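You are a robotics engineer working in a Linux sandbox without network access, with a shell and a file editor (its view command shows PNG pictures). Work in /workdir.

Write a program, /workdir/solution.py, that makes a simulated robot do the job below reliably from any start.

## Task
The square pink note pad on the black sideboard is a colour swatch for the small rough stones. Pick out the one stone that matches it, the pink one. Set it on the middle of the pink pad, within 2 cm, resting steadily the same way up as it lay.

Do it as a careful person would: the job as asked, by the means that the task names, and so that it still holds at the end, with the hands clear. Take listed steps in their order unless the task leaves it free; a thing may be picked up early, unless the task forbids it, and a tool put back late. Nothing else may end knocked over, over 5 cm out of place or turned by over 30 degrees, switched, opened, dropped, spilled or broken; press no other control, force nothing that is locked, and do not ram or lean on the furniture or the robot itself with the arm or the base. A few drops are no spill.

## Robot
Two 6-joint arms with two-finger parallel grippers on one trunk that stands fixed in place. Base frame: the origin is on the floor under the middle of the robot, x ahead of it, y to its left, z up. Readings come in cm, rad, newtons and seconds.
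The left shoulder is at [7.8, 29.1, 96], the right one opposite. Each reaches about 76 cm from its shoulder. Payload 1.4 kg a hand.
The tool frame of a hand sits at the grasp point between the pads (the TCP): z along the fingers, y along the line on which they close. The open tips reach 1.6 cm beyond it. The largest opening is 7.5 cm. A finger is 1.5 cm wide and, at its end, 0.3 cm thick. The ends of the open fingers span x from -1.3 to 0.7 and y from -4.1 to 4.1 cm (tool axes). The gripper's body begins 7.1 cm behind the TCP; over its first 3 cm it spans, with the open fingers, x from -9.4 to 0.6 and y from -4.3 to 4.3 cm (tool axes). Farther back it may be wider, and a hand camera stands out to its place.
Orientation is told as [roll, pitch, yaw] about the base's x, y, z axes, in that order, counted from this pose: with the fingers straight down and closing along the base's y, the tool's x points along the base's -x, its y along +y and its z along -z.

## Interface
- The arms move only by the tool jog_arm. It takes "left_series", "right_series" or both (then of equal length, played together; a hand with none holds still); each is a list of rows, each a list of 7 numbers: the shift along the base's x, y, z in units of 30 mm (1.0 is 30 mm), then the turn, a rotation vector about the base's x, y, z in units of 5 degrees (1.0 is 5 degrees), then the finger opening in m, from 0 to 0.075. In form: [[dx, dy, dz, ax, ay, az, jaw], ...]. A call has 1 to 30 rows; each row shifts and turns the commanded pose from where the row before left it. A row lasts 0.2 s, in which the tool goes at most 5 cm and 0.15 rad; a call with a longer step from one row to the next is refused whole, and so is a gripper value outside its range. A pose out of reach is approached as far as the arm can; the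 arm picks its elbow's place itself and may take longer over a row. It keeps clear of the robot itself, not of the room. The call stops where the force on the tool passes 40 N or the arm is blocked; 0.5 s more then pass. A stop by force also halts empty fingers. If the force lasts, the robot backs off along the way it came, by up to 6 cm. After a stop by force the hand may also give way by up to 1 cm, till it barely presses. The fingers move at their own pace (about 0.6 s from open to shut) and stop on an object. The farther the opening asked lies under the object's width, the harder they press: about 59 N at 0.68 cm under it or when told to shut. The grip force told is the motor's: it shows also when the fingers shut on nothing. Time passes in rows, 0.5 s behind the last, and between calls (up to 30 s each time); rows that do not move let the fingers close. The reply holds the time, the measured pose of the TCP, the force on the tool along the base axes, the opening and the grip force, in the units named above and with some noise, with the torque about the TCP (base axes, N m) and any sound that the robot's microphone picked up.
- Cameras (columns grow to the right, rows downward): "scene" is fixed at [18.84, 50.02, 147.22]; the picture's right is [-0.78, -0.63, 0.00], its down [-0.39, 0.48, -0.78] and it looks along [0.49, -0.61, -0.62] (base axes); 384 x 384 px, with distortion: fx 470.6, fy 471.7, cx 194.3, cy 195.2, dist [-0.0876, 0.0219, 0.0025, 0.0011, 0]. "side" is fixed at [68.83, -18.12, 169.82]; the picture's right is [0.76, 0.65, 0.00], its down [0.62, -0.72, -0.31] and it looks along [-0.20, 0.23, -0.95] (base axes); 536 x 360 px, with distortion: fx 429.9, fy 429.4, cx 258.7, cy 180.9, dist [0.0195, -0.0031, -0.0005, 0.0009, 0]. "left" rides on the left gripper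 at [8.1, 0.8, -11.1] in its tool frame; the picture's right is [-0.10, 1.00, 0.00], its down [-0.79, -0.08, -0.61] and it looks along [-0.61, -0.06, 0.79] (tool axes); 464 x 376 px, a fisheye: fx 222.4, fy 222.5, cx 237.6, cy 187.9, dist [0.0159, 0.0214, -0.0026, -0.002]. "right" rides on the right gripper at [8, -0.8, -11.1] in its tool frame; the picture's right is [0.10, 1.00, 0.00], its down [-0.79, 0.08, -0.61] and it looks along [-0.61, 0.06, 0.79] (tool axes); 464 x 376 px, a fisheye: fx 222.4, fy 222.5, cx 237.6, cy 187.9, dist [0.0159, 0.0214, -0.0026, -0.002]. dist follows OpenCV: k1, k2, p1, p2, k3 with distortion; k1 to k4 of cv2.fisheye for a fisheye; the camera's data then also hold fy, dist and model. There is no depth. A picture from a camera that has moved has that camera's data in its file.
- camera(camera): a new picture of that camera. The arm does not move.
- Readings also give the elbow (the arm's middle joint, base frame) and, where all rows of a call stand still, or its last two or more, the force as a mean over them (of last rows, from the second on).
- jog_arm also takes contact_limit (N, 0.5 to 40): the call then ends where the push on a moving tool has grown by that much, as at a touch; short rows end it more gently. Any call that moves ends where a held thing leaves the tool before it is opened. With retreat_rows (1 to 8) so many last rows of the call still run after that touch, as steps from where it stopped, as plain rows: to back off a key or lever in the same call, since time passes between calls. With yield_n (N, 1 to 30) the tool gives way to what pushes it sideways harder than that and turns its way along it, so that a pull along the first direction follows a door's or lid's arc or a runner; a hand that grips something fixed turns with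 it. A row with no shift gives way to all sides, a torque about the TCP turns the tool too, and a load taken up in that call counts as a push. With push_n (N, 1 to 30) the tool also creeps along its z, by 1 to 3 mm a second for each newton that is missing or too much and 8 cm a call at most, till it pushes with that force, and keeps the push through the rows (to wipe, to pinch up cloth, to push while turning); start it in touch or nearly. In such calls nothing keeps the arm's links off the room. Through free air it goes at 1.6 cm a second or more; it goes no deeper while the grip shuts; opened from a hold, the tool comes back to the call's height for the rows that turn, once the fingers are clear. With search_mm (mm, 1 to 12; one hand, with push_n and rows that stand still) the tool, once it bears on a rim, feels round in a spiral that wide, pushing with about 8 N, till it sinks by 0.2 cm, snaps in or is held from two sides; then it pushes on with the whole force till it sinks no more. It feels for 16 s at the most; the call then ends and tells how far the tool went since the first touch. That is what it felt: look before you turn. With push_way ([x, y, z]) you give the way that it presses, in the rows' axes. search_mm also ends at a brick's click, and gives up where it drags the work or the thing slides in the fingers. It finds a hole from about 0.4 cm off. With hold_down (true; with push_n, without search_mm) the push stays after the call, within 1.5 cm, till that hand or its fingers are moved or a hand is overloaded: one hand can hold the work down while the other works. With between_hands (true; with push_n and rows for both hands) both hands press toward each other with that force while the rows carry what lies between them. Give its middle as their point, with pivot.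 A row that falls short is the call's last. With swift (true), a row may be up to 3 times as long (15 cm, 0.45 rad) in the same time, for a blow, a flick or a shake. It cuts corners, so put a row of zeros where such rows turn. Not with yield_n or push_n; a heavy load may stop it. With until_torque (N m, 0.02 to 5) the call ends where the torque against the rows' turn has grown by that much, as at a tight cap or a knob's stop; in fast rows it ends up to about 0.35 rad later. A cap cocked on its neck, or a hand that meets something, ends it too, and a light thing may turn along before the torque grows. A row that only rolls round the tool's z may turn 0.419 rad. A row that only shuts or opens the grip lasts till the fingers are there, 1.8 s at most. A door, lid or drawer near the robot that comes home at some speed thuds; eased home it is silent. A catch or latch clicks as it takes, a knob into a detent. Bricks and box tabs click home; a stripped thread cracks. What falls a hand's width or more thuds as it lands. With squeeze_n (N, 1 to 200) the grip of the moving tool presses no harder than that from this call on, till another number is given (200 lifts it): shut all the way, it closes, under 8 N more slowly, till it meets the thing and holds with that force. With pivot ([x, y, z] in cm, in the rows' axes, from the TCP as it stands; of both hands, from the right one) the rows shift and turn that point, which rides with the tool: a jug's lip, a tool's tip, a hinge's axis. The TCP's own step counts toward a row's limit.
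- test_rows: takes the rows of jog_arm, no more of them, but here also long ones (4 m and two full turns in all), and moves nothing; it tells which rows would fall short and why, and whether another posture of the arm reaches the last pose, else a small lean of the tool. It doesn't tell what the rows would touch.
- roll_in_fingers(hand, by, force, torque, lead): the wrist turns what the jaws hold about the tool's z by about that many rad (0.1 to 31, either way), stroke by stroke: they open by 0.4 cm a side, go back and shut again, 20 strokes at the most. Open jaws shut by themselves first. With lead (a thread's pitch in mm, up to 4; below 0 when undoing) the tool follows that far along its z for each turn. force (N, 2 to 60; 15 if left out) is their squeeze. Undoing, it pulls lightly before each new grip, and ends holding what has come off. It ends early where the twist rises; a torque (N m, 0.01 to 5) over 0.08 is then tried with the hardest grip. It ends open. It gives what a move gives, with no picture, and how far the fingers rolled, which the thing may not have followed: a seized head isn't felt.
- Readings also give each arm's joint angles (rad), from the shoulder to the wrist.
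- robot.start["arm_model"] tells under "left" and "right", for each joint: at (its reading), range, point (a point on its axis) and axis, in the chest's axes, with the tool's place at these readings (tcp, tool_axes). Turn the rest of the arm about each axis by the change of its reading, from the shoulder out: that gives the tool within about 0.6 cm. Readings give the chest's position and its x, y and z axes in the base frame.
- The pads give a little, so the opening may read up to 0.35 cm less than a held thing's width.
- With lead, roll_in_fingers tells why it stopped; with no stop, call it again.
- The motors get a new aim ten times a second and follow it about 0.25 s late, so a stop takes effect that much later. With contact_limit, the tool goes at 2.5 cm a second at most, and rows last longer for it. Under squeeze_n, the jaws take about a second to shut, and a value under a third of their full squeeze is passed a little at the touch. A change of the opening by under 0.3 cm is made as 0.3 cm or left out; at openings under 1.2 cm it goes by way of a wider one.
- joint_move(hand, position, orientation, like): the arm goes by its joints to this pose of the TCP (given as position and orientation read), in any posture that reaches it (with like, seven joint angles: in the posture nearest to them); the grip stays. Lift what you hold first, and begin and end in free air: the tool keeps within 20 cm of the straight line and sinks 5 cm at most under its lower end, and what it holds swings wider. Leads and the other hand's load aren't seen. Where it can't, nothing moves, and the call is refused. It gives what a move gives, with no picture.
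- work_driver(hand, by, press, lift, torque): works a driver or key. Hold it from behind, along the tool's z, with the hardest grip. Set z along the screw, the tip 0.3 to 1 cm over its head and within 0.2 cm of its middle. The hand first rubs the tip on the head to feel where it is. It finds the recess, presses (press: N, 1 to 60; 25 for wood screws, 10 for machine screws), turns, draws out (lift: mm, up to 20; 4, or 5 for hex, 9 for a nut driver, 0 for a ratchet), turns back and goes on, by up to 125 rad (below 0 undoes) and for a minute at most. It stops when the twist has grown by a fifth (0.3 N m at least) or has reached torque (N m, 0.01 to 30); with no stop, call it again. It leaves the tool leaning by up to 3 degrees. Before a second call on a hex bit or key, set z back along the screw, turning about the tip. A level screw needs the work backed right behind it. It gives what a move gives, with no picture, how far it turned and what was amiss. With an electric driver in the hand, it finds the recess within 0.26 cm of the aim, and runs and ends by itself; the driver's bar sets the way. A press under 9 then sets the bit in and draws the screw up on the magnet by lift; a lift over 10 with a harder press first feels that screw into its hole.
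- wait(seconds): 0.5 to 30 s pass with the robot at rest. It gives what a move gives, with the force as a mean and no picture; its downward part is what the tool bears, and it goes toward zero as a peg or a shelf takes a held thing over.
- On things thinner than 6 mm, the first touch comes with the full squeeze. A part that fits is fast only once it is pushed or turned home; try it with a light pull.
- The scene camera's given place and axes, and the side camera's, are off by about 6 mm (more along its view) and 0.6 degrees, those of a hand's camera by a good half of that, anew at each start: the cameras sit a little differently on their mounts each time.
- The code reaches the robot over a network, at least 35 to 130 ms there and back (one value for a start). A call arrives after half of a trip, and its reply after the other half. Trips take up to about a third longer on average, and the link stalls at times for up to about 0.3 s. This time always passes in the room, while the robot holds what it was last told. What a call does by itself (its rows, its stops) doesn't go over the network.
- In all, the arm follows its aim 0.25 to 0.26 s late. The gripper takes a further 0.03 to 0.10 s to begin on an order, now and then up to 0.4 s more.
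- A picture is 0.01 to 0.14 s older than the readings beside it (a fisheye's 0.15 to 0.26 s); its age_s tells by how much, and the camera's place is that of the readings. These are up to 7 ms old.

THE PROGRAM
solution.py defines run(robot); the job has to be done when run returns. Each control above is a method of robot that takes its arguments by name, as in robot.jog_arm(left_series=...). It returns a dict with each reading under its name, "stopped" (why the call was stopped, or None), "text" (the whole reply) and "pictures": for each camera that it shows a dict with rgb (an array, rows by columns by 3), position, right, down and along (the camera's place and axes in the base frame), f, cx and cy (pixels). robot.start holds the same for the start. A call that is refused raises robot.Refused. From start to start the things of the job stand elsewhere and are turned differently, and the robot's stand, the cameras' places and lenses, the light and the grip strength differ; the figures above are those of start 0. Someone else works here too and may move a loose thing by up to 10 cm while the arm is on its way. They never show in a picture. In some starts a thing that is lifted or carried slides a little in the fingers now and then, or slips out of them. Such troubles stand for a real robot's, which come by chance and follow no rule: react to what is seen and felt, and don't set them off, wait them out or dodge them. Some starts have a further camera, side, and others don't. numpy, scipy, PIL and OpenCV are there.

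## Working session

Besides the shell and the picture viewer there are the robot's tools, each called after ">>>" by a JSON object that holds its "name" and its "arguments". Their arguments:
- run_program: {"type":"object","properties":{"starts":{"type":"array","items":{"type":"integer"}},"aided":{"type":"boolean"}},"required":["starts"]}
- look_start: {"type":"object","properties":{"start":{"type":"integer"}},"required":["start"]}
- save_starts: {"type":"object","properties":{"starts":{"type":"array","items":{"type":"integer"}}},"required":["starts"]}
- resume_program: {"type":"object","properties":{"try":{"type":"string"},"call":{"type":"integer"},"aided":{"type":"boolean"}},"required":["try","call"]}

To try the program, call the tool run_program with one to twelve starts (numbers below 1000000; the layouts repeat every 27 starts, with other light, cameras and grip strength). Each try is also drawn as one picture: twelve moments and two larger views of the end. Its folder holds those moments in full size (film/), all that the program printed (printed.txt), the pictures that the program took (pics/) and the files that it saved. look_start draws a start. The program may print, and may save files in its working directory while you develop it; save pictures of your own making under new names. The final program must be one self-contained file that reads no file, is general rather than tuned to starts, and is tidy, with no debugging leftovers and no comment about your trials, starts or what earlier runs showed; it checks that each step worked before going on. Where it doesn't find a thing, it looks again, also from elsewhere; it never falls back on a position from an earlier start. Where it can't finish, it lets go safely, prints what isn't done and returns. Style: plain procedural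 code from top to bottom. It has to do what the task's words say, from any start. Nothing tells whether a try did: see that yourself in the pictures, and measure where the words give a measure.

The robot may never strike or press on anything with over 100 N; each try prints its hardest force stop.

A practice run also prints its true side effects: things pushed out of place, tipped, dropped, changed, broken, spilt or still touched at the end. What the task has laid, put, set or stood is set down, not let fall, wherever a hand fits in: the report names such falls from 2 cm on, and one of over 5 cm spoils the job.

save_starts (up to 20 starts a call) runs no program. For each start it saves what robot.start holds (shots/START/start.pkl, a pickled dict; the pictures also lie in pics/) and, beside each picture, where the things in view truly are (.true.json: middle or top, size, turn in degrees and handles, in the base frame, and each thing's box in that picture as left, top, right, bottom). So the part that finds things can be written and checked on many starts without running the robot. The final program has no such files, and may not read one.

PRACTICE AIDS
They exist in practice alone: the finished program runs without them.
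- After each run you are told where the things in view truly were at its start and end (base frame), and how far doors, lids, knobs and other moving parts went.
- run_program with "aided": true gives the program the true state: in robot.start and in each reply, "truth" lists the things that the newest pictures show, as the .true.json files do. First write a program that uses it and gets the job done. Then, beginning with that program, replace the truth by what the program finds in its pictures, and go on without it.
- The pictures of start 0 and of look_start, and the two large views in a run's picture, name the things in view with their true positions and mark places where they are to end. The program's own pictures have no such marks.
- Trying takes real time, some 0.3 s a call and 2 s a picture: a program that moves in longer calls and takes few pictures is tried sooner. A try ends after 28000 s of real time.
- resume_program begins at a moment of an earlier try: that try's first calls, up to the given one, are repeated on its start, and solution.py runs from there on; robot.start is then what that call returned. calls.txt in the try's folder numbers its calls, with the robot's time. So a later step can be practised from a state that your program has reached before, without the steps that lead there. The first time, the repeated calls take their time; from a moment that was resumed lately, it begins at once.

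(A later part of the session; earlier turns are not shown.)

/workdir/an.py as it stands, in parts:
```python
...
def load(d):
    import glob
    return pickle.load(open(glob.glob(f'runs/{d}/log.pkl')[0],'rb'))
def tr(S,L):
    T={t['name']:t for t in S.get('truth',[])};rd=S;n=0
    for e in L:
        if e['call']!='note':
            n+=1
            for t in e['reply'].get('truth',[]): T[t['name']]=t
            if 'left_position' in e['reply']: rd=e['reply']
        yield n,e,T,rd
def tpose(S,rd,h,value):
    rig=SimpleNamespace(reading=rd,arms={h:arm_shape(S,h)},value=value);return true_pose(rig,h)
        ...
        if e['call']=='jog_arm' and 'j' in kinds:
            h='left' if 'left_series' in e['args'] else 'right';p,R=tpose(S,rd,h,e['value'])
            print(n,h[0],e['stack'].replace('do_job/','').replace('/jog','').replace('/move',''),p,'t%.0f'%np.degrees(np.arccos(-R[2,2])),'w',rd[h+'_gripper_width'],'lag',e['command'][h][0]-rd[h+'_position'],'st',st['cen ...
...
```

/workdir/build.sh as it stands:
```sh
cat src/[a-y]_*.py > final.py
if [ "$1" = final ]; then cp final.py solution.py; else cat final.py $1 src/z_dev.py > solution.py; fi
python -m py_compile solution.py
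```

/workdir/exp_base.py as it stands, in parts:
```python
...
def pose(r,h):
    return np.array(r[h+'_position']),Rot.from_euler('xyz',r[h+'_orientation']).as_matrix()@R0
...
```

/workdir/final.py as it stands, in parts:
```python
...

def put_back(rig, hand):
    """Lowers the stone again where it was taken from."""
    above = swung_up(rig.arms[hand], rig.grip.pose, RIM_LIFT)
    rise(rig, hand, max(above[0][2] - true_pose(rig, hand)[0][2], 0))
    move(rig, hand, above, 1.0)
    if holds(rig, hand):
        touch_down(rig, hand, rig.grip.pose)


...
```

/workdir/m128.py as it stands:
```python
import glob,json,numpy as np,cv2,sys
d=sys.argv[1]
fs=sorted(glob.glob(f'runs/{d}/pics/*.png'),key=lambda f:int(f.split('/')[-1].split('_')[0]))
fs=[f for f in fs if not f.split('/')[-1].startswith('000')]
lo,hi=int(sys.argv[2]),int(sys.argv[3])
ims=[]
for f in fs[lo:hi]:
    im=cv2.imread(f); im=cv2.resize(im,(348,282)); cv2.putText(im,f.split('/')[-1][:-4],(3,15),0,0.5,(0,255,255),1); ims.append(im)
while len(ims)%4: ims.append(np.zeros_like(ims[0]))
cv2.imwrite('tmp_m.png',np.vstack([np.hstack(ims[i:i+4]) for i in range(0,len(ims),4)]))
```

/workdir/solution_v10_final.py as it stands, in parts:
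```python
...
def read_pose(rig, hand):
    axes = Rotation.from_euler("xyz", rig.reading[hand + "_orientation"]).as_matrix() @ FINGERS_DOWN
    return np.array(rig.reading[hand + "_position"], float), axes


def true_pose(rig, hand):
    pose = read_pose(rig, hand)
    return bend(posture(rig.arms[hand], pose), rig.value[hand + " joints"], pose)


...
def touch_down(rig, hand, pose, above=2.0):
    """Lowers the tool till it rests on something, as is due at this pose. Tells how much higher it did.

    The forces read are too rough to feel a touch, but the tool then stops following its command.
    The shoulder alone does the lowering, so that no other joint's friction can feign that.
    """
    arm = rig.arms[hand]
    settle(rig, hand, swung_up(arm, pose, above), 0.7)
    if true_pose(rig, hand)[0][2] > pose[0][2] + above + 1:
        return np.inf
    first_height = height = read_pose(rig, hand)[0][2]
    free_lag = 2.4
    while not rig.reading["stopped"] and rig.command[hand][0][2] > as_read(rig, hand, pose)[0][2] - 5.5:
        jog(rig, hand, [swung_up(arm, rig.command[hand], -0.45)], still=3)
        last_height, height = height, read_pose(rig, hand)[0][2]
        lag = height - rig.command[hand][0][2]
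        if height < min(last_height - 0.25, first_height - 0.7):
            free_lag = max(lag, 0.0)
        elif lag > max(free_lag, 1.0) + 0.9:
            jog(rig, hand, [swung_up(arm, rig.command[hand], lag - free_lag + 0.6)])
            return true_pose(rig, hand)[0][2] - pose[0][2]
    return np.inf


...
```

```bash
cd /workdir && python an.py 047_start137 j 12 70 | cut -c1-210; echo; python an.py 047_start144 j 12 55 | cut -c1-210
```

```text
12 l transfer/f/pick/measure [65.9 11.1 90.6] t50 w 6.01 lag [-3.3 -9.3 -0.2] st [66.4, 11.1, 83.5] 0  
14 l transfer/f/pick/f/touch_down/settle [65.4 11.2 86.0] t51 w 4.39 lag [ 0.5 -0.0  4.0] st [66.4, 11.1, 83.5] 0  
15 l transfer/f/pick/f/touch_down [65.3 11.3 85.5] t51 w 4.39 lag [-0.1  0.1 -0.3] st [66.4, 11.1, 83.5] 0  
16 l transfer/f/pick/f/touch_down [65.3 11.3 85.3] t51 w 4.39 lag [-0.1  0.1 -0.5] st [66.4, 11.1, 83.5] 0  
17 l transfer/f/pick/f/touch_down [65.2 11.3 84.7] t51 w 4.39 lag [-0.1  0.1 -0.4] st [66.4, 11.1, 83.5] 0  
18 l transfer/f/pick/f/touch_down [65.1 11.3 84.4] t50 w 4.39 lag [-0.1  0.2 -0.6] st [66.4, 11.1, 83.5] 0  
19 l transfer/f/pick/f/touch_down [64.9 11.3 83.8] t50 w 4.39 lag [-0.0  0.2 -0.4] st [66.4, 11.1, 83.5] 0  
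20 l transfer/f/pick/f/touch_down [65.1 11.3 83.8] t50 w 4.39 lag [-0.3  0.2 -0.9] st [66.4, 11.1, 83.5] 0  
21 l transfer/f/pick/f/touch_down [65.1 11.3 83.8] t50 w 4.39 lag [-0.4  0.3 -1.3] st [66.4, 11.1, 83.5] 0  
22 l transfer/f/pick/f/touch_down [65.4 11.2 83.7] t51 w 4.39 lag [-0.7  0.3 -1.7] st [66.4, 11.1, 83.5] 0  
23 l transfer/f/pick/f/touch_down [65.4 11.3 83.9] t50 w 4.39 lag [-0.8  0.3 -2.3] st [66.4, 11.1, 83.5] 0  
24 l transfer/f/pick/set_jaw [65.4 11.3 83.9] t50 w 2.91 lag [-0.5  0.2 -0.4] st [66.2, 11.0, 83.5] 0  
25 l transfer/f/deliver/rise/settle [66.0 11.1 87.7] t54 w 2.91 lag [-1.0  0.4 -4.3] st [66.9, 10.8, 87.2] 3  
26 l transfer/f/deliver/rise/settle [66.1 11.1 88.2] t54 w 2.91 lag [ 0.1 -0.0  1.1] st [66.9, 10.8, 87.7] 3  
27 l transfer/f/deliver/settle [63.4 -3.5 88.1] t53 w 0.0 lag [ 2.7 14.7  1.6] st [64.0, 2.9, 83.5] 0 stopped in row 11 (left hand): the held thing left the tool; 
28 l transfer/let_go/set_jaw [63.4 -3.5 88.1] t53 w 4.0 lag [ 0.0 -0.0  0.0] st [64.0, 2.9, 83.5] 0  
29 l transfer/let_go/rise/settle [63.8 -3.8 94.0] t58 w 4.0 lag [-0.3  0.2 -5.9] st [64.0, 2.9, 83.5] 0  
30 l f/survey/measure [ 51.0   3.7 100.3] t30 w 6.01 lag [12.4 -7.4 -4.6] st [64.0, 2.9, 83.5] 0  
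32 l f/survey/measure [54.4 -7.5 96.9] t42 w 6.01 lag [-3.5 11.4  3.9] st [64.0, 2.9, 83.5] 0  
34 l top_face/measure [60.5 -5.7 90.6] t40 w 2.99 lag [-5.9 -2.2  5.6] st [64.0, 2.9, 83.5] 0  
36 l transfer/f/pick/measure [47.8 -6.2 95.4] t30 w 6.01 lag [12.7  0.8 -3.6] st [64.0, 2.9, 83.5] 0  
38 l transfer/f/pick/measure [58.3 -5.4 91.4] t50 w 6.01 lag [-10.4  -1.0   4.5] st [64.0, 2.9, 83.5] 0  
40 l transfer/f/pick/measure [63.3  2.9 91.1] t50 w 6.01 lag [-5.0 -8.1 -0.5] st [64.0, 2.9, 83.5] 0  
42 l transfer/f/pick/f/touch_down/settle [62.7  3.3 86.1] t51 w 4.21 lag [0.6 0.0 4.0] st [64.0, 2.9, 83.5] 0  
43 l transfer/f/pick/f/touch_down/settle [62.6  3.5 86.0] t51 w 4.21 lag [-0.1  0.1 -0.6] st [64.0, 2.9, 83.5] 0  
44 l transfer/f/pick/f/touch_down [62.6  3.6 85.9] t52 w 4.21 lag [0.2 0.1 1.4] st [64.0, 2.9, 83.5] 0  
45 l transfer/f/pick/f/touch_down [62.6  3.6 85.9] t51 w 4.21 lag [0.1 0.1 0.9] st [64.0, 2.9, 83.5] 0  
46 l transfer/f/pick/f/touch_down [62.6  3.6 85.7] t51 w 4.21 lag [0.1 0.1 0.7] st [64.0, 2.9, 83.5] 0  
47 l transfer/f/pick/f/touch_down [62.6  3.7 85.6] t51 w 4.21 lag [0.1 0.1 0.3] st [64.0, 2.9, 83.5] 0  
48 l transfer/f/pick/f/touch_down [62.6  3.6 85.6] t51 w 4.21 lag [ 0.0  0.2 -0.1] st [64.0, 2.9, 83.5] 0  
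49 l transfer/f/pick/f/touch_down [62.6  3.6 85.5] t51 w 4.21 lag [-0.0  0.2 -0.5] st [64.0, 2.9, 83.5] 0  
50 l transfer/f/pick/f/touch_down [62.6  3.6 85.5] t51 w 4.21 lag [-0.1  0.2 -0.9] st [64.0, 2.9, 83.5] 0  
51 l transfer/f/pick/f/touch_down [62.6  3.6 85.4] t51 w 4.21 lag [-0.2  0.3 -1.3] st [64.0, 2.9, 83.5] 0  
52 l transfer/f/pick/f/touch_down [62.7  3.5 85.3] t52 w 4.21 lag [-0.4  0.4 -1.6] st [64.0, 2.9, 83.5] 0  
53 l transfer/f/pick/f/touch_down [62.8  3.4 85.2] t52 w 4.21 lag [-0.5  0.5 -2.0] st [64.0, 2.9, 83.5] 0  
54 l transfer/f/pick/f/touch_down [62.8  3.4 85.1] t52 w 4.21 lag [-0.7  0.6 -2.3] st [64.0, 2.9, 83.5] 0  
55 l transfer/f/pick/f/touch_down [62.9  3.3 85.0] t52 w 4.21 lag [-0.8  0.8 -2.7] st [64.0, 2.9, 83.5] 0  
56 l transfer/f/pick/f/touch_down [63.1  3.2 84.8] t53 w 4.21 lag [-1.1  0.9 -2.9] st [64.0, 2.9, 83.5] 0  
57 l transfer/f/pick/f/touch_down [63.1  3.1 84.9] t53 w 4.21 lag [-1.2  1.0 -3.5] st [64.0, 2.9, 83.5] 0  
58 l transfer/f/pick/set_jaw [62.7  3.4 84.4] t51 w 2.76 lag [-0.5  0.6 -1.4] st [63.8, 2.7, 83.5] 0  
59 l transfer/f/deliver/rise/settle [63.1  3.2 88.5] t55 w 2.76 lag [-0.8  0.7 -5.5] st [64.2, 2.6, 87.4] 3  
60 l transfer/f/deliver/rise/settle [63.2  3.1 88.6] t55 w 2.76 lag [ 0.1 -0.0  1.2] st [64.5, 2.5, 87.7] 3  
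61 l transfer/f/deliver/settle [62.1 -9.3 88.8] t53 w 0.0 lag [ 1.1 12.6 -0.6] st [60.5, -2.1, 83.2] 118 stopped in row 10 (left hand): the held thing left the tool; 
62 l transfer/let_go/set_jaw [62.1 -9.3 88.8] t53 w 4.0 lag [-0.0 -0.0  0.0] st [60.5, -2.1, 83.2] 118  
63 l transfer/let_go/rise/settle [62.3 -9.6 94.5] t58 w 4.0 lag [-0.1  0.2 -5.7] st [60.5, -2.1, 83.2] 118  
64 l f/survey/measure [ 50.2  -1.3 100.9] t32 w 6.01 lag [12.0 -8.2 -4.6] st [60.5, -2.1, 83.2] 118  
66 l f/survey/measure [54.7 -7.9 96.5] t42 w 6.01 lag [-4.4  6.9  4.9] st [60.5, -2.1, 83.2] 118  
68 l park [51.4 -5.5 99.6] t43 w 6.01 lag [ 3.3 -2.7 -3.5] st [60.5, -2.1, 83.2] 118  
69 l park [ 26.4  29.7 101.7] t1 w 6.01 lag [ 24.8 -35.5  -0.2] st [60.5, -2.1, 83.2] 118  

12 l transfer/f/pick/measure [66.1 10.0 89.5] t50 w 6.01 lag [-4.1 -9.1 -0.2] st [66.4, 11.1, 83.5] 0  
14 l transfer/f/pick/f/touch_down/settle [65.5 10.3 85.1] t52 w 4.31 lag [ 0.4 -0.2  3.8] st [66.4, 11.1, 83.5] 0  
15 l transfer/f/pick/f/touch_down [65.4 10.3 84.6] t51 w 4.31 lag [-0.0  0.1 -0.5] st [66.4, 11.1, 83.5] 0  
16 l transfer/f/pick/f/touch_down [65.4 10.3 84.1] t51 w 4.31 lag [-0.1  0.1 -0.5] st [66.4, 11.1, 83.5] 0  
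17 l transfer/f/pick/f/touch_down [65.3 10.3 83.6] t51 w 4.31 lag [-0.0  0.2 -0.4] st [66.4, 11.1, 83.5] 0  
18 l transfer/f/pick/f/touch_down [65.2 10.4 83.2] t50 w 4.31 lag [-0.0  0.1 -0.4] st [66.4, 11.1, 83.5] 0  
19 l transfer/f/pick/f/touch_down [65.2 10.4 83.0] t50 w 4.31 lag [-0.1  0.2 -0.7] st [66.4, 11.1, 83.5] 0  
20 l transfer/f/pick/f/touch_down [65.3 10.4 83.0] t51 w 4.31 lag [-0.3  0.2 -1.1] st [66.4, 11.1, 83.5] 0  
21 l transfer/f/pick/f/touch_down [65.5 10.3 82.9] t51 w 4.31 lag [-0.6  0.3 -1.5] st [66.4, 11.1, 83.5] 0  
22 l transfer/f/pick/f/touch_down [65.4 10.3 83.1] t51 w 4.31 lag [-0.6  0.3 -2.1] st [66.4, 11.1, 83.5] 0  
23 l transfer/f/pick/set_jaw [65.4 10.2 83.0] t51 w 2.79 lag [-0.2  0.3 -0.3] st [66.2, 10.7, 83.5] 0  
24 l transfer/f/deliver/rise/settle [66.0 10.1 87.2] t54 w 2.79 lag [-0.8  0.4 -4.5] st [66.7, 10.5, 87.6] 3  
25 l transfer/f/deliver/settle [ 61.0 -11.0  86.8] t52 w 2.79 lag [ 5.2 21.1  1.6] st [62.1, -10.5, 87.1] 2  
26 l transfer/f/deliver/settle [ 60.4 -11.3  86.8] t52 w 2.79 lag [ 0.3 -0.1 -0.3] st [61.4, -10.7, 87.0] 2  
27 l transfer/f/deliver/settle [ 60.5 -11.3  88.6] t53 w 2.79 lag [ 0.1 -0.4  0.5] st [61.5, -10.8, 88.8] 2  
28 l transfer/f/deliver/settle [ 60.6 -11.4  87.7] t53 w 2.79 lag [-0.1 -0.2  2.0] st [61.6, -10.9, 88.0] 2  
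30 l transfer/f/deliver/set_down/f/touch_down/settle [ 58.8 -17.1  84.9] t58 w 2.79 lag [1.7 5.6 2.0] st [59.9, -16.6, 85.1] 7  
31 l transfer/f/deliver/set_down/f/touch_down/settle [ 58.7 -17.6  86.1] t59 w 2.79 lag [ 0.1 -0.0 -1.3] st [59.8, -17.2, 86.2] 8  
32 l transfer/f/deliver/set_down/f/touch_down/settle [ 58.5 -17.7  85.6] t59 w 2.79 lag [ 0.2 -0.3  2.0] st [59.6, -17.3, 85.8] 8  
33 l transfer/f/deliver/set_down/f/touch_down/settle [ 58.8 -17.8  86.8] t60 w 2.79 lag [-0.2 -0.1 -1.5] st [59.8, -17.5, 86.9] 8  
34 l transfer/f/deliver/set_down/f/touch_down [ 58.7 -17.6  86.4] t59 w 2.79 lag [ 0.2 -0.3  1.2] st [59.7, -17.3, 86.6] 8  
35 l transfer/f/deliver/set_down/f/touch_down [ 58.7 -17.6  86.4] t59 w 2.79 lag [ 0.1 -0.2  0.7] st [59.7, -17.4, 86.6] 8  
36 l transfer/f/deliver/set_down/f/touch_down [ 58.7 -17.6  86.1] t59 w 2.79 lag [ 0.1 -0.2  0.6] st [59.7, -17.3, 86.3] 8  
37 l transfer/f/deliver/set_down/f/touch_down [ 58.6 -17.5  85.7] t59 w 2.79 lag [ 0.1 -0.2  0.5] st [59.6, -17.3, 85.9] 7  
38 l transfer/f/deliver/set_down/f/touch_down [ 58.7 -17.6  85.5] t59 w 2.79 lag [-0.0 -0.2  0.3] st [59.7, -17.3, 85.7] 8  
39 l transfer/f/deliver/set_down/f/touch_down [ 58.6 -17.5  85.0] t58 w 2.79 lag [ 0.0 -0.2  0.3] st [59.6, -17.3, 85.2] 7  
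40 l transfer/f/deliver/set_down/f/touch_down [ 58.5 -17.5  84.6] t58 w 2.79 lag [ 0.0 -0.1  0.2] st [59.6, -17.2, 84.8] 7  
41 l transfer/f/deliver/set_down/f/touch_down [ 58.5 -17.4  84.3] t58 w 2.79 lag [ 0.1 -0.2  0.1] st [59.5, -17.1, 84.5] 6  
42 l transfer/f/deliver/set_down/f/touch_down [ 58.4 -17.4  83.9] t57 w 2.79 lag [ 0.0 -0.1  0.0] st [59.4, -17.1, 84.1] 6  
43 l transfer/f/deliver/set_down/f/touch_down [ 58.5 -17.5  83.9] t58 w 2.79 lag [-0.1  0.0 -0.4] st [59.6, -17.2, 84.1] 6  
44 l transfer/f/deliver/set_down/f/touch_down [ 58.7 -17.7  83.9] t58 w 2.79 lag [-0.3  0.2 -0.8] st [59.7, -17.4, 84.1] 7  
45 l transfer/f/deliver/set_down/f/touch_down [ 58.6 -17.7  83.8] t58 w 2.79 lag [-0.3  0.3 -1.2] st [59.7, -17.4, 84.1] 7  
46 l transfer/f/deliver/set_down/f/touch_down [ 58.7 -17.7  83.9] t58 w 2.79 lag [-0.5  0.4 -1.7] st [59.8, -17.4, 84.2] 7  
47 l transfer/f/deliver/set_down/f/touch_down [ 58.6 -17.6  83.9] t58 w 2.79 lag [-0.5  0.3 -2.2] st [59.7, -17.3, 84.1] 6  
48 l transfer/let_go/set_jaw [ 58.6 -17.6  84.2] t58 w 4.28 lag [-0.1  0.0 -0.2] st [59.7, -17.3, 84.0] 0  
49 l transfer/let_go/rise/settle [ 59.0 -18.0  90.1] t62 w 4.28 lag [-0.5  0.3 -6.0] st [59.7, -17.3, 84.0] 0  
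50 l f/survey/measure [48.3 -8.1 99.4] t37 w 5.98 lag [ 11.0 -10.1  -7.9] st [59.7, -17.3, 84.0] 0  
52 l f/survey/measure [ 52.4 -11.8  95.7] t45 w 5.98 lag [-4.3  3.8  3.5] st [59.7, -17.3, 84.0] 0  
54 l park [49.4 -9.0 99.4] t45 w 5.98 lag [ 3.3 -3.3 -4.3] st [59.7, -17.3, 84.0] 0  
55 l park [ 26.4  29.8 101.6] t1 w 5.98 lag [ 23.4 -38.9  -1.2] st [59.7, -17.3, 84.0] 0  
```

```bash
cd /workdir && sed -n 29,36p runs/047_start144/calls.txt | tr '\n' ';'; echo; grep -c -E "UNDELIVERED held|down inf" runs/0{28,33,34,35,44,45}_*/printed.txt | grep -v ":0" | tr '\n' ' '; cat > t_hunt.py <<'EOF'
import glob,sys
from an import *
rows=[];oth=[]
for f in sorted(glob.glob('runs/0[34]*/log.pkl')):
    d=f.split('/')[1]
    if int(d[:3])<33 or int(d[:3]) in (40,41,42,43): continue
    S,L=pickle.load(open(f,'rb'))
    E=[(n,e,rd) for n,e,T,rd in tr(S,L) if e['call']!='note']
    for i,(n,e,rd) in enumerate(E[:-1]):
        if e['call']!='jog_arm': continue
        h='left' if 'left_series' in e['args'] else 'right'
        nx=E[i+1][1]
        if 'touch_down/settle' in e['stack'] and 'touch_down' not in nx['stack'] or ('touch_down/settle' in e['stack'] and 'put_back' in nx['stack'] and 'put_back' not in e['stack']):
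            k=i
            while E[k-1][1]['stack']==e['stack']: k-=1
            zs=[x[2][h+'_position'][2] for x in E[k:i+1]]
            p,R=tpose(S,rd,h,e['value'])
            print('TD',d,n,e['stack'].split('transfer/')[-1].replace('f/','')[:24],'t%.0f'%np.degrees(np.arccos(-R[2,2])),'over' if R[2,0]>0 else '',zs,'read-cmd %.1f'%(rd[h+'_position'][2]-nx['command'][h][0][2]),(rd['stopped'] or '')[-28:])
        elif 'deliver' in e['stack'] and 'touch_down' not in e['stack'] and 'put_back' in nx['stack']:
            k=i
            while E[k-1][1]['stack']==e['stack']: k-=1
            print('DL',d,n,e['stack'].split('transfer/')[-1].replace('f/','')[:24],[x[2][h+'_position'] for x in E[k:i+1]],'read-cmd %.1f'%(rd[h+'_position'][2]-nx['command'][h][0][2]),(rd['stopped'] or '')[-28:])
EOF
python t_hunt.py | cut -c1-200
```

```text
29 58.2 s camera;30 61.4 s jog_arm;31 63.0 s jog_arm;32 64.3 s jog_arm;33 65.7 s jog_arm;34 67.1 s jog_arm;35 68.4 s jog_arm;36 69.8 s jog_arm;
runs/033_start57/printed.txt:5 runs/045_start115/printed.txt:2 runs/045_start116/printed.txt:1 runs/045_start32/printed.txt:1 runs/045_start5/printed.txt:1 runs/045_start85/printed.txt:1 TD 033_start57 182 pick/touch_down/settle/s t70  [86.07, 86.65] read-cmd 6.3 
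TD 033_start57 219 pick/touch_down/settle/s t71  [84.77, 85.58, 86.72] read-cmd 7.4 
TD 033_start57 244 pick/touch_down/settle/s t69  [84.58, 85.85, 86.24] read-cmd 6.5 
TD 033_start57 264 pick/touch_down/settle/s t67  [84.74, 85.92] read-cmd 6.0 
TD 033_start57 297 pick/touch_down/settle/s t76  [88.67] read-cmd 6.1 
TD 037_start103 106 deliver/touch_down/settl t38  [86.68] read-cmd 0.0 pose is now the measured one
TD 037_start103 135 deliver/touch_down/settl t54  [86.51] read-cmd 0.0 pose is now the measured one
TD 039_start113 209 deliver/touch_down/settl t46 over [88.67, 88.64, 88.6, 88.62] read-cmd 4.1 
TD 039_start113 353 deliver/touch_down/settl t46 over [88.8, 88.84, 88.78, 88.79] read-cmd 4.5 
TD 039_start113 622 deliver/touch_down/settl t44 over [88.92, 88.86, 88.82, 88.75] read-cmd 4.2 
TD 039_start113 849 deliver/touch_down/settl t59  [88.07, 89.04, 87.96, 89.83] read-cmd -0.1 
TD 039_start113 959 deliver/touch_down/settl t45 over [88.98, 89.04, 88.97, 89.01] read-cmd 4.8 
TD 039_start113 1068 deliver/touch_down/settl t45 over [88.99, 89.06, 88.95, 88.99] read-cmd 4.8 
TD 039_start113 1238 deliver/touch_down/settl t45 over [89.07, 89.0, 88.88, 88.99] read-cmd 5.0 
TD 039_start113 1401 deliver/touch_down/settl t44 over [89.0, 88.99, 88.86, 88.88] read-cmd 4.9 
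TD 039_start113 1457 deliver/touch_down/settl t59  [88.06, 89.34, 87.29, 89.67] read-cmd -0.2 
TD 039_start113 1515 deliver/touch_down/settl t45 over [88.86, 89.09, 88.92, 88.97] read-cmd 5.1 
TD 045_start115 201 deliver/set_down/touch_d t38 over [86.93] read-cmd 0.0 pose is now the measured one
TD 045_start116 83 deliver/set_down/touch_d t41 over [87.7] read-cmd 0.0 pose is now the measured one
TD 045_start32 274 deliver/set_down/touch_d t46 over [88.79, 88.84, 88.83, 88.86] read-cmd 4.6 
TD 045_start5 528 deliver/set_down/touch_d t46 over [88.73, 88.67, 88.72, 88.77] read-cmd 5.1 
TD 045_start85 304 deliver/set_down/touch_d t40  [88.27] read-cmd 0.0 pose is now the measured one
```

```bash
cd /workdir && python - <<'EOF'
p='src/e_move.py';s=open(p).read()
old='''    if true_pose(rig, hand)[0][2] > pose[0][2] + above + 1:
        return np.inf
    first_height = height = read_pose(rig, hand)[0][2]
    free_lag = 2.4
'''
new='''    first_height = height = read_pose(rig, hand)[0][2]
    free_lag = 2.4
    if true_pose(rig, hand)[0][2] > pose[0][2] + above + 1 and height - rig.command[hand][0][2] > free_lag:
        return np.inf
'''
assert s.count(old)==1
open(p,'w').write(s.replace(old,new))
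EOF
sh build.sh final && cp -r src src_v11 && diff solution_v10_final.py solution.py; md5sum solution.py; grep -n -E "truth|pickle|open\(" solution.py
```

```text
612,613d611
<     if true_pose(rig, hand)[0][2] > pose[0][2] + above + 1:
<         return np.inf
615a614,615
>     if true_pose(rig, hand)[0][2] > pose[0][2] + above + 1 and height - rig.command[hand][0][2] > free_lag:
>         return np.inf
79e37ab445e3838e10d549ac00da4f93  solution.py
19:# How far the readings may be from the truth (one standard deviation).
```

>>> {"name": "run_program", "arguments": {"starts": [148,149,150,151,152,153,154,155,156,157,158,159]}}

```text
start 148: the program ran to its end; ended at 91 s after 46 calls; force stops 0; side effects: none; picture: runs/048_start148/film.png
truly, at the start (base frame, cm): rhodonite stone middle [66.4, 11.1, 83.5], turned -144.0 degrees; sticky notes middle [59.4, -13.8, 82.5], turned 173.0 degrees; coral piece middle [63.4, 26.3, 86.8], turned -90.0 degrees; quartz stone middle [64.7, 6.1, 83.5], turned -72.0 degrees; stone dish middle [69.0, 7.5, 83.9], turned -90.0 degrees; quartz stone middle [69.0, 3.0, 83.7], turned 0.0 degrees
truly, at the end (base frame, cm): rhodonite stone middle [59.6, -14.1, 84.0], turned -174.0 degrees; sticky notes middle [59.8, -14.3, 82.5], turned 173.0 degrees; malachite stone middle [59.5, -35.0, 82.9], turned -90.0 degrees; coral piece middle [63.4, 26.3, 86.8], turned -90.0 degrees; table flag middle [66.5, -40.7, 105.5], turned 40.0 degrees; pyrite cluster middle [62.8, -47.5, 83.9], turned -90.0 degrees
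truly, parts that move: salt lamp switch turns from 0 (shut) to 50 (open) degrees: 50 at the start, 50 to 50 on the way, 50 at the end; black sideboard top drawer slides from 0 (shut) to 280 (open) mm: 0 at the start, 0 to 0 on the way, 0 at the end

start 149: the program ran to its end; ended at 146 s after 74 calls; force stops 0; side effects: none; picture: runs/048_start149/film.png
truly, at the start (base frame, cm): rhodonite stone middle [61.4, 11.1, 83.5], turned -144.0 degrees; sticky notes middle [57.5, -11.1, 82.5], turned 61.0 degrees; coral piece middle [58.4, 26.3, 86.8], turned -90.0 degrees; quartz stone middle [59.7, 6.1, 83.5], turned -72.0 degrees; malachite stone middle [54.5, -35.0, 82.9], turned -90.0 degrees; stone dish middle [64.0, 7.5, 83.9], turned -90.0 degrees; quartz stone middle [64.0, 3.0, 83.7], turned 0.0 degrees; salt lamp middle [71.0, -17.5, 92.2], turned -90.0 degrees; obsidian stone middle [66.6, 11.1, 83.6], turned 144.0 degrees; table flag middle [61.5, -40.7, 105.5], turned 40.0 degrees; agate stone middle [68.3, 6.1, 83.4], turned 72.0 degrees
truly, at the end (base frame, cm): rhodonite stone middle [57.5, -11.0, 84.0], turned -176.0 degrees; sticky notes middle [57.5, -11.1, 82.5], turned 61.0 degrees; malachite stone middle [54.5, -35.0, 82.9], turned -90.0 degrees; coral piece middle [58.4, 26.3, 86.8], turned -90.0 degrees; table flag middle [61.5, -40.7, 105.5], turned 40.0 degrees; pyrite cluster middle [57.8, -47.5, 83.9], turned -90.0 degrees; small pot middle [55.5, -58.0, 85.1], turned -90.0 degrees
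truly, parts that move: black sideboard top drawer slides from 0 (shut) to 280 (open) mm: 0 at the start, 0 to 0 on the way, 0 at the end

start 150: the program ran to its end; ended at 95 s after 52 calls; force stops 0; side effects: none; picture: runs/048_start150/film.png
truly, at the start (base frame, cm): rhodonite stone middle [66.4, 16.1, 83.5], turned -144.0 degrees; sticky notes middle [60.9, -6.0, 82.5], turned 88.0 degrees; coral piece middle [63.4, 31.3, 86.8], turned -90.0 degrees; quartz stone middle [64.7, 11.1, 83.5], turned -72.0 degrees; malachite stone middle [59.5, -30.0, 82.9], turned -90.0 degrees
truly, at the end (base frame, cm): rhodonite stone middle [60.5, -6.5, 84.0], turned -170.0 degrees; sticky notes middle [60.8, -6.1, 82.5], turned 88.0 degrees; malachite stone middle [59.5, -30.0, 82.9], turned -90.0 degrees; coral piece middle [63.4, 31.3, 86.8], turned -90.0 degrees; table flag middle [66.5, -35.7, 105.5], turned 40.0 degrees; pyrite cluster middle [62.9, -42.5, 83.9], turned -90.0 degrees; small pot middle [60.5, -53.0, 85.1], turned -90.0 degrees
truly, parts that move: black sideboard top drawer slides from 0 (shut) to 280 (open) mm: 0 at the start, 0 to 0 on the way, 0 at the end

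start 151: the program ran to its end; ended at 89 s after 47 calls; force stops 0; side effects: none; picture: runs/048_start151/film.png
truly, at the start (base frame, cm): rhodonite stone middle [61.4, 16.1, 83.5], turned -144.0 degrees; sticky notes middle [55.6, -6.3, 82.5], turned 87.0 degrees; coral piece middle [58.4, 31.3, 86.8], turned -90.0 degrees; quartz stone middle [59.7, 11.1, 83.5], turned -72.0 degrees; stone dish middle [64.0, 12.5, 83.9], turned -90.0 degrees; malachite stone middle [54.5, -30.0, 82.9], turned -90.0 degrees; quartz stone middle [64.0, 8.0, 83.7], turned 0.0 degrees; obsidian stone middle [66.6, 16.1, 83.6], turned 144.0 degrees; agate stone middle [68.3, 11.1, 83.4], turned 72.0 degrees; table flag middle [61.5, -35.7, 105.5], turned 40.0 degrees
truly, at the end (base frame, cm): rhodonite stone middle [55.5, -5.8, 84.0], turned -168.0 degrees; sticky notes middle [55.9, -6.6, 82.5], turned 87.0 degrees; coral piece middle [58.4, 31.3, 86.8], turned -90.0 degrees; malachite stone middle [54.5, -30.0, 82.9], turned -90.0 degrees; table flag middle [61.5, -35.7, 105.5], turned 40.0 degrees; pyrite cluster middle [57.8, -42.5, 83.9], turned -90.0 degrees; small pot middle [55.5, -53.0, 85.1], turned -90.0 degrees; quartz stone middle [59.7, 11.1, 83.5], turned -72.0 degrees; table flag middle [63.5, -51.2, 105.5], turned 40.0 degrees; stone dish middle [64.0, 12.5, 83.9], turned -90.0 degrees
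truly, parts that move: black sideboard top drawer slides from 0 (shut) to 280 (open) mm: 0 at the start, 0 to 0 on the way, 0 at the end

start 152: the program ran to its end; ended at 214 s after 109 calls; force stops 0; side effects: none; picture: runs/048_start152/film.png
truly, at the start (base frame, cm): rhodonite stone middle [66.4, 11.1, 83.5], turned -144.0 degrees; sticky notes middle [60.3, -16.5, 82.5], turned 77.0 degrees; malachite stone middle [59.5, -35.0, 82.9], turned -90.0 degrees; quartz stone middle [64.7, 6.1, 83.5], turned -72.0 degrees; coral piece middle [63.4, 26.3, 86.8], turned -90.0 degrees
truly, at the end (base frame, cm): rhodonite stone middle [60.4, -16.7, 84.0], turned -177.0 degrees; sticky notes middle [60.3, -16.5, 82.5], turned 77.0 degrees; malachite stone middle [59.5, -35.0, 82.9], turned -90.0 degrees; coral piece middle [63.4, 26.3, 86.8], turned -90.0 degrees; table flag middle [66.5, -40.7, 105.5], turned 40.0 degrees; pyrite cluster middle [62.8, -47.5, 83.9], turned -90.0 degrees
truly, parts that move: black sideboard top drawer slides from 0 (shut) to 280 (open) mm: 0 at the start, 0 to 0 on the way, 0 at the end

start 153: the program ran to its end; ended at 94 s after 48 calls; force stops 0; side effects: none; picture: runs/048_start153/film.png
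truly, at the start (base frame, cm): rhodonite stone middle [66.4, 16.1, 83.5], turned -144.0 degrees; sticky notes middle [62.7, -6.3, 82.5], turned -87.0 degrees; malachite stone middle [59.5, -30.0, 82.9], turned -90.0 degrees; coral piece middle [63.4, 31.3, 86.8], turned -90.0 degrees
truly, at the end (base frame, cm): rhodonite stone middle [63.0, -6.5, 84.0], turned -165.0 degrees; sticky notes middle [62.6, -6.5, 82.5], turned -86.0 degrees; malachite stone middle [59.5, -30.0, 82.9], turned -90.0 degrees; coral piece middle [63.4, 31.3, 86.8], turned -90.0 degrees; table flag middle [66.5, -35.7, 105.5], turned 40.0 degrees; pyrite cluster middle [62.9, -42.5, 83.9], turned -90.0 degrees; small pot middle [60.5, -53.0, 85.1], turned -90.0 degrees
truly, parts that move: black sideboard top drawer slides from 0 (shut) to 280 (open) mm: 0 at the start, 0 to 0 on the way, 0 at the end

start 154: the program ran to its end; ended at 95 s after 51 calls; force stops 0; side effects: none; picture: runs/048_start154/film.png
truly, at the start (base frame, cm): rhodonite stone middle [66.4, 16.1, 83.5], turned -144.0 degrees; sticky notes middle [61.8, -12.0, 82.5], turned -168.0 degrees; malachite stone middle [59.5, -30.0, 82.9], turned -90.0 degrees; table flag middle [66.5, -35.7, 105.5], turned 40.0 degrees; coral piece middle [63.4, 31.3, 86.8], turned -90.0 degrees
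truly, at the end (base frame, cm): rhodonite stone middle [61.7, -10.9, 84.0], turned -174.0 degrees; sticky notes middle [61.8, -12.1, 82.5], turned -167.0 degrees; malachite stone middle [59.5, -30.0, 82.9], turned -90.0 degrees; coral piece middle [63.4, 31.3, 86.8], turned -90.0 degrees; table flag middle [66.5, -35.7, 105.5], turned 40.0 degrees; pyrite cluster middle [62.8, -42.5, 83.9], turned -90.0 degrees; small pot middle [60.5, -53.0, 85.1], turned -90.0 degrees
truly, parts that move: salt lamp switch turns from 0 (shut) to 50 (open) degrees: 50 at the start, 50 to 50 on the way, 50 at the end; black sideboard top drawer slides from 0 (shut) to 280 (open) mm: 0 at the start, 0 to 0 on the way, 0 at the end

start 155: the program ran to its end; ended at 101 s after 54 calls; force stops 0; side effects: none; picture: runs/048_start155/film.png
truly, at the start (base frame, cm): rhodonite stone middle [66.4, 16.1, 83.5], turned -144.0 degrees; sticky notes middle [62.6, -6.6, 82.5], turned 98.0 degrees; malachite stone middle [59.5, -30.0, 82.9], turned -90.0 degrees; coral piece middle [63.4, 31.3, 86.8], turned -90.0 degrees; quartz stone middle [64.7, 11.1, 83.5], turned -72.0 degrees; table flag middle [66.5, -35.7, 105.5], turned 40.0 degrees; stone dish middle [69.0, 12.5, 83.9], turned -90.0 degrees; quartz stone middle [69.0, 8.0, 83.7], turned 0.0 degrees
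truly, at the end (base frame, cm): rhodonite stone middle [62.9, -6.5, 84.0], turned -172.0 degrees; sticky notes middle [62.6, -6.6, 82.5], turned 98.0 degrees; malachite stone middle [59.5, -30.0, 82.9], turned -90.0 degrees; coral piece middle [63.4, 31.3, 86.8], turned -90.0 degrees; table flag middle [66.5, -35.7, 105.5], turned 40.0 degrees; pyrite cluster middle [62.8, -42.5, 83.9], turned -90.0 degrees; small pot middle [60.5, -53.0, 85.1], turned -90.0 degrees
truly, parts that move: black sideboard top drawer slides from 0 (shut) to 280 (open) mm: 0 at the start, 0 to 0 on the way, 0 at the end

start 156: the program ran to its end; ended at 92 s after 46 calls; force stops 0; side effects: none; picture: runs/048_start156/film.png
truly, at the start (base frame, cm): rhodonite stone middle [61.4, 11.1, 83.5], turned -144.0 degrees; sticky notes middle [55.3, -22.2, 82.5], turned 35.0 degrees; malachite stone middle [54.5, -35.0, 82.9], turned -90.0 degrees; coral piece middle [58.4, 26.3, 86.8], turned -90.0 degrees; quartz stone middle [59.7, 6.1, 83.5], turned -72.0 degrees; quartz stone middle [64.0, 3.0, 83.7], turned 0.0 degrees; salt lamp middle [71.0, -17.5, 92.2], turned -90.0 degrees; table flag middle [61.5, -40.7, 105.5], turned 40.0 degrees; pile of bulletins middle [68.9, 46.1, 86.3], turned -93.0 degrees; stone dish middle [64.0, 7.5, 83.9], turned -90.0 degrees; document folder middle [69.0, 46.0, 83.7], turned -88.0 degrees
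truly, at the end (base frame, cm): rhodonite stone middle [56.3, -22.5, 84.0], turned -179.0 degrees; sticky notes middle [55.3, -22.2, 82.5], turned 35.0 degrees; malachite stone middle [54.5, -35.0, 82.9], turned -90.0 degrees; coral piece middle [58.4, 26.3, 86.8], turned -90.0 degrees; table flag middle [61.5, -40.7, 105.5], turned 40.0 degrees; pyrite cluster middle [57.8, -47.5, 83.9], turned -90.0 degrees; small pot middle [55.5, -58.0, 85.1], turned -90.0 degrees
truly, parts that move: black sideboard top drawer slides from 0 (shut) to 280 (open) mm: 0 at the start, 0 to 0 on the way, 0 at the end; salt lamp switch turns from 0 (shut) to 50 (open) degrees: 50 at the start, 50 to 50 on the way, 50 at the end

start 157: the program ran to its end; ended at 156 s after 79 calls; force stops 0; side effects: none; picture: runs/048_start157/film.png
truly, at the start (base frame, cm): rhodonite stone middle [61.4, 16.1, 83.5], turned -144.0 degrees; sticky notes middle [55.3, -14.3, 82.5], turned -125.0 degrees; malachite stone middle [54.5, -30.0, 82.9], turned -90.0 degrees; coral piece middle [58.4, 31.3, 86.8], turned -90.0 degrees; table flag middle [61.5, -35.7, 105.5], turned 40.0 degrees; salt lamp middle [71.0, -12.5, 92.2], turned -90.0 degrees; pyrite cluster middle [57.8, -42.5, 83.9], turned -90.0 degrees; quartz stone middle [59.7, 11.1, 83.5], turned -72.0 degrees
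truly, at the end (base frame, cm): rhodonite stone middle [55.2, -14.4, 84.0], turned -177.0 degrees; sticky notes middle [55.3, -14.3, 82.5], turned -125.0 degrees; malachite stone middle [54.5, -30.0, 82.9], turned -90.0 degrees; coral piece middle [58.4, 31.3, 86.8], turned -90.0 degrees; table flag middle [61.5, -35.7, 105.5], turned 40.0 degrees; pyrite cluster middle [57.8, -42.5, 83.9], turned -90.0 degrees; small pot middle [55.5, -53.0, 85.1], turned -90.0 degrees; quartz stone middle [59.8, 11.3, 83.5], turned -75.0 degrees; table flag middle [63.5, -51.2, 105.5], turned 40.0 degrees
truly, parts that move: salt lamp switch turns from 0 (shut) to 50 (open) degrees: 50 at the start, 50 to 50 on the way, 50 at the end; black sideboard top drawer slides from 0 (shut) to 280 (open) mm: 0 at the start, 0 to 0 on the way, 0 at the end

start 158: the program ran to its end; ended at 110 s after 59 calls; force stops 0; side effects: none; picture: runs/048_start158/film.png
truly, at the start (base frame, cm): rhodonite stone middle [66.4, 6.1, 83.5], turned -144.0 degrees; sticky notes middle [59.1, -18.1, 82.5], turned 179.0 degrees; malachite stone middle [59.5, -40.0, 82.9], turned -90.0 degrees; quartz stone middle [64.7, 1.1, 83.5], turned -72.0 degrees; coral piece middle [63.4, 21.3, 86.8], turned -90.0 degrees
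truly, at the end (base frame, cm): rhodonite stone middle [59.2, -17.5, 84.0], turned -166.0 degrees; sticky notes middle [59.1, -18.1, 82.5], turned 180.0 degrees; malachite stone middle [59.5, -40.0, 82.9], turned -90.0 degrees; coral piece middle [63.4, 21.3, 86.8], turned -90.0 degrees; table flag middle [66.5, -45.7, 105.5], turned 40.0 degrees
truly, parts that move: black sideboard top drawer slides from 0 (shut) to 280 (open) mm: 0 at the start, 0 to 0 on the way, 0 at the end

start 159: the program ran to its end; ended at 109 s after 55 calls; force stops 0; side effects: none; picture: runs/048_start159/film.png
truly, at the start (base frame, cm): rhodonite stone middle [66.4, 6.1, 83.5], turned -144.0 degrees; sticky notes middle [61.2, -18.2, 82.5], turned -85.0 degrees; quartz stone middle [64.7, 1.1, 83.5], turned -72.0 degrees; malachite stone middle [59.5, -40.0, 82.9], turned -90.0 degrees; quartz stone middle [69.0, -2.0, 83.7], turned 0.0 degrees; coral piece middle [63.4, 21.3, 86.8], turned -90.0 degrees
truly, at the end (base frame, cm): rhodonite stone middle [61.0, -18.1, 84.0], turned -166.0 degrees; sticky notes middle [61.2, -18.5, 82.5], turned -84.0 degrees; malachite stone middle [59.5, -40.0, 82.9], turned -90.0 degrees; coral piece middle [63.4, 21.3, 86.8], turned -90.0 degrees; table flag middle [66.5, -45.7, 105.5], turned 40.0 degrees
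truly, parts that move: salt lamp switch turns from 0 (shut) to 50 (open) degrees: 50 at the start, 50 to 50 on the way, 50 at the end; black sideboard top drawer slides from 0 (shut) to 280 (open) mm: 0 at the start, 0 to 0 on the way, 0 at the end
```

```bash
cd /workdir && for s in 149 152 157; do python m128.py 048_start$s 0 28 && cp tmp_m.png tmp_$s.png; echo == $s; awk '{printf "%s:%.1f%s ", $1, $2-p, ($4=="camera"?"C":""); p=$2}' runs/048_start$s/calls.txt; echo; done; cat runs/048_*/printed.txt | wc -c; md5sum solution.py runs/048_start159/solution.py
```

```text
== 149
1:3.0 2:3.2 3:0.0C 4:3.6 5:0.1C 6:7.2 7:0.1C 8:7.1 9:0.0C 10:2.7 11:0.1C 12:2.6 13:0.0C 14:3.1 15:1.3 16:1.4 17:1.4 18:1.4 19:1.4 20:1.4 21:1.4 22:1.4 23:1.2 24:3.2 25:2.9 26:2.2 27:2.0 28:2.8 29:0.1C 30:3.8 31:0.1C 32:7.2 33:0.1C 34:7.8 35:0.2C 36:3.0 37:0.0C 38:3.2 39:0.1C 40:3.5 41:1.4 42:1.4 43:1.4 44:1.4 45:1.4 46:1.4 47:1.4 48:1.4 49:1.1 50:3.0 51:1.8 52:4.6 53:0.1C 54:1.9 55:1.6 56:1.4 57:1.4 58:1.4 59:1.4 60:1.4 61:1.4 62:1.3 63:1.4 64:1.4 65:1.2 66:2.2 67:2.0 68:1.4 69:3.0 70:0.1C 71:2.9 72:0.1C 73:2.9 74:5.0 
== 152
1:3.0 2:5.1 3:0.1C 4:3.7 5:0.0C 6:6.9 7:0.0C 8:7.1 9:0.1C 10:2.7 11:0.0C 12:2.8 13:0.0C 14:2.8 15:1.4 16:1.4 17:1.3 18:1.4 19:1.3 20:1.4 21:1.4 22:1.1 23:3.0 24:2.0 25:2.2 26:1.9 27:2.8 28:0.0C 29:4.3 30:0.1C 31:6.9 32:0.1C 33:7.5 34:0.1C 35:2.8 36:0.1C 37:2.9 38:0.0C 39:2.9 40:1.4 41:1.3 42:1.4 43:1.4 44:1.3 45:1.4 46:1.4 47:1.1 48:3.0 49:3.1 50:2.2 51:2.0 52:2.7 53:0.1C 54:4.8 55:0.0C 56:7.2 57:0.1C 58:7.9 59:0.1C 60:3.1 61:0.1C 62:3.4 63:0.1C 64:3.2 65:1.4 66:1.3 67:1.4 68:1.3 69:1.4 70:1.4 71:1.3 72:1.4 73:1.4 74:1.3 75:1.4 76:1.4 77:1.3 78:1.4 79:1.2 80:2.9 81:2.0 82:1.3 83:4.5 84:0.1C 85:3.7 86:1.3 87:1.4 88:1.4 89:1.3 90:1.4 91:1.3 92:1.4 93:1.4 94:1.3 95:1.4 96:1.4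 97:1.3 98:1.4 99:1.3 100:1.2 101:2.2 102:1.9 103:1.4 104:3.0 105:0.0C 106:3.4 107:0.0C 108:3.3 109:5.6 
== 157
1:2.8 2:4.6 3:0.1C 4:4.2 5:0.1C 6:6.7 7:0.1C 8:7.1 9:0.1C 10:2.8 11:0.0C 12:2.6 13:0.2C 14:2.8 15:1.4 16:1.5 17:1.4 18:1.4 19:1.4 20:1.5 21:1.4 22:1.4 23:1.2 24:3.0 25:1.8 26:1.4 27:3.8 28:2.2 29:2.0 30:2.8 31:0.1C 32:3.6 33:0.3C 34:7.2 35:0.1C 36:7.8 37:0.1C 38:2.9 39:0.1C 40:2.8 41:0.1C 42:3.3 43:1.4 44:1.5 45:1.4 46:1.4 47:1.4 48:1.4 49:1.4 50:1.4 51:1.5 52:1.2 53:3.0 54:1.8 55:4.6 56:0.2C 57:2.2 58:1.4 59:1.4 60:1.5 61:1.4 62:1.4 63:1.4 64:1.4 65:1.4 66:1.5 67:1.4 68:1.4 69:1.4 70:1.4 71:1.3 72:2.2 73:2.0 74:3.0 75:0.1C 76:3.0 77:0.1C 78:2.9 79:5.1 
0
79e37ab445e3838e10d549ac00da4f93  solution.py
79e37ab445e3838e10d549ac00da4f93  runs/048_start159/solution.py
```

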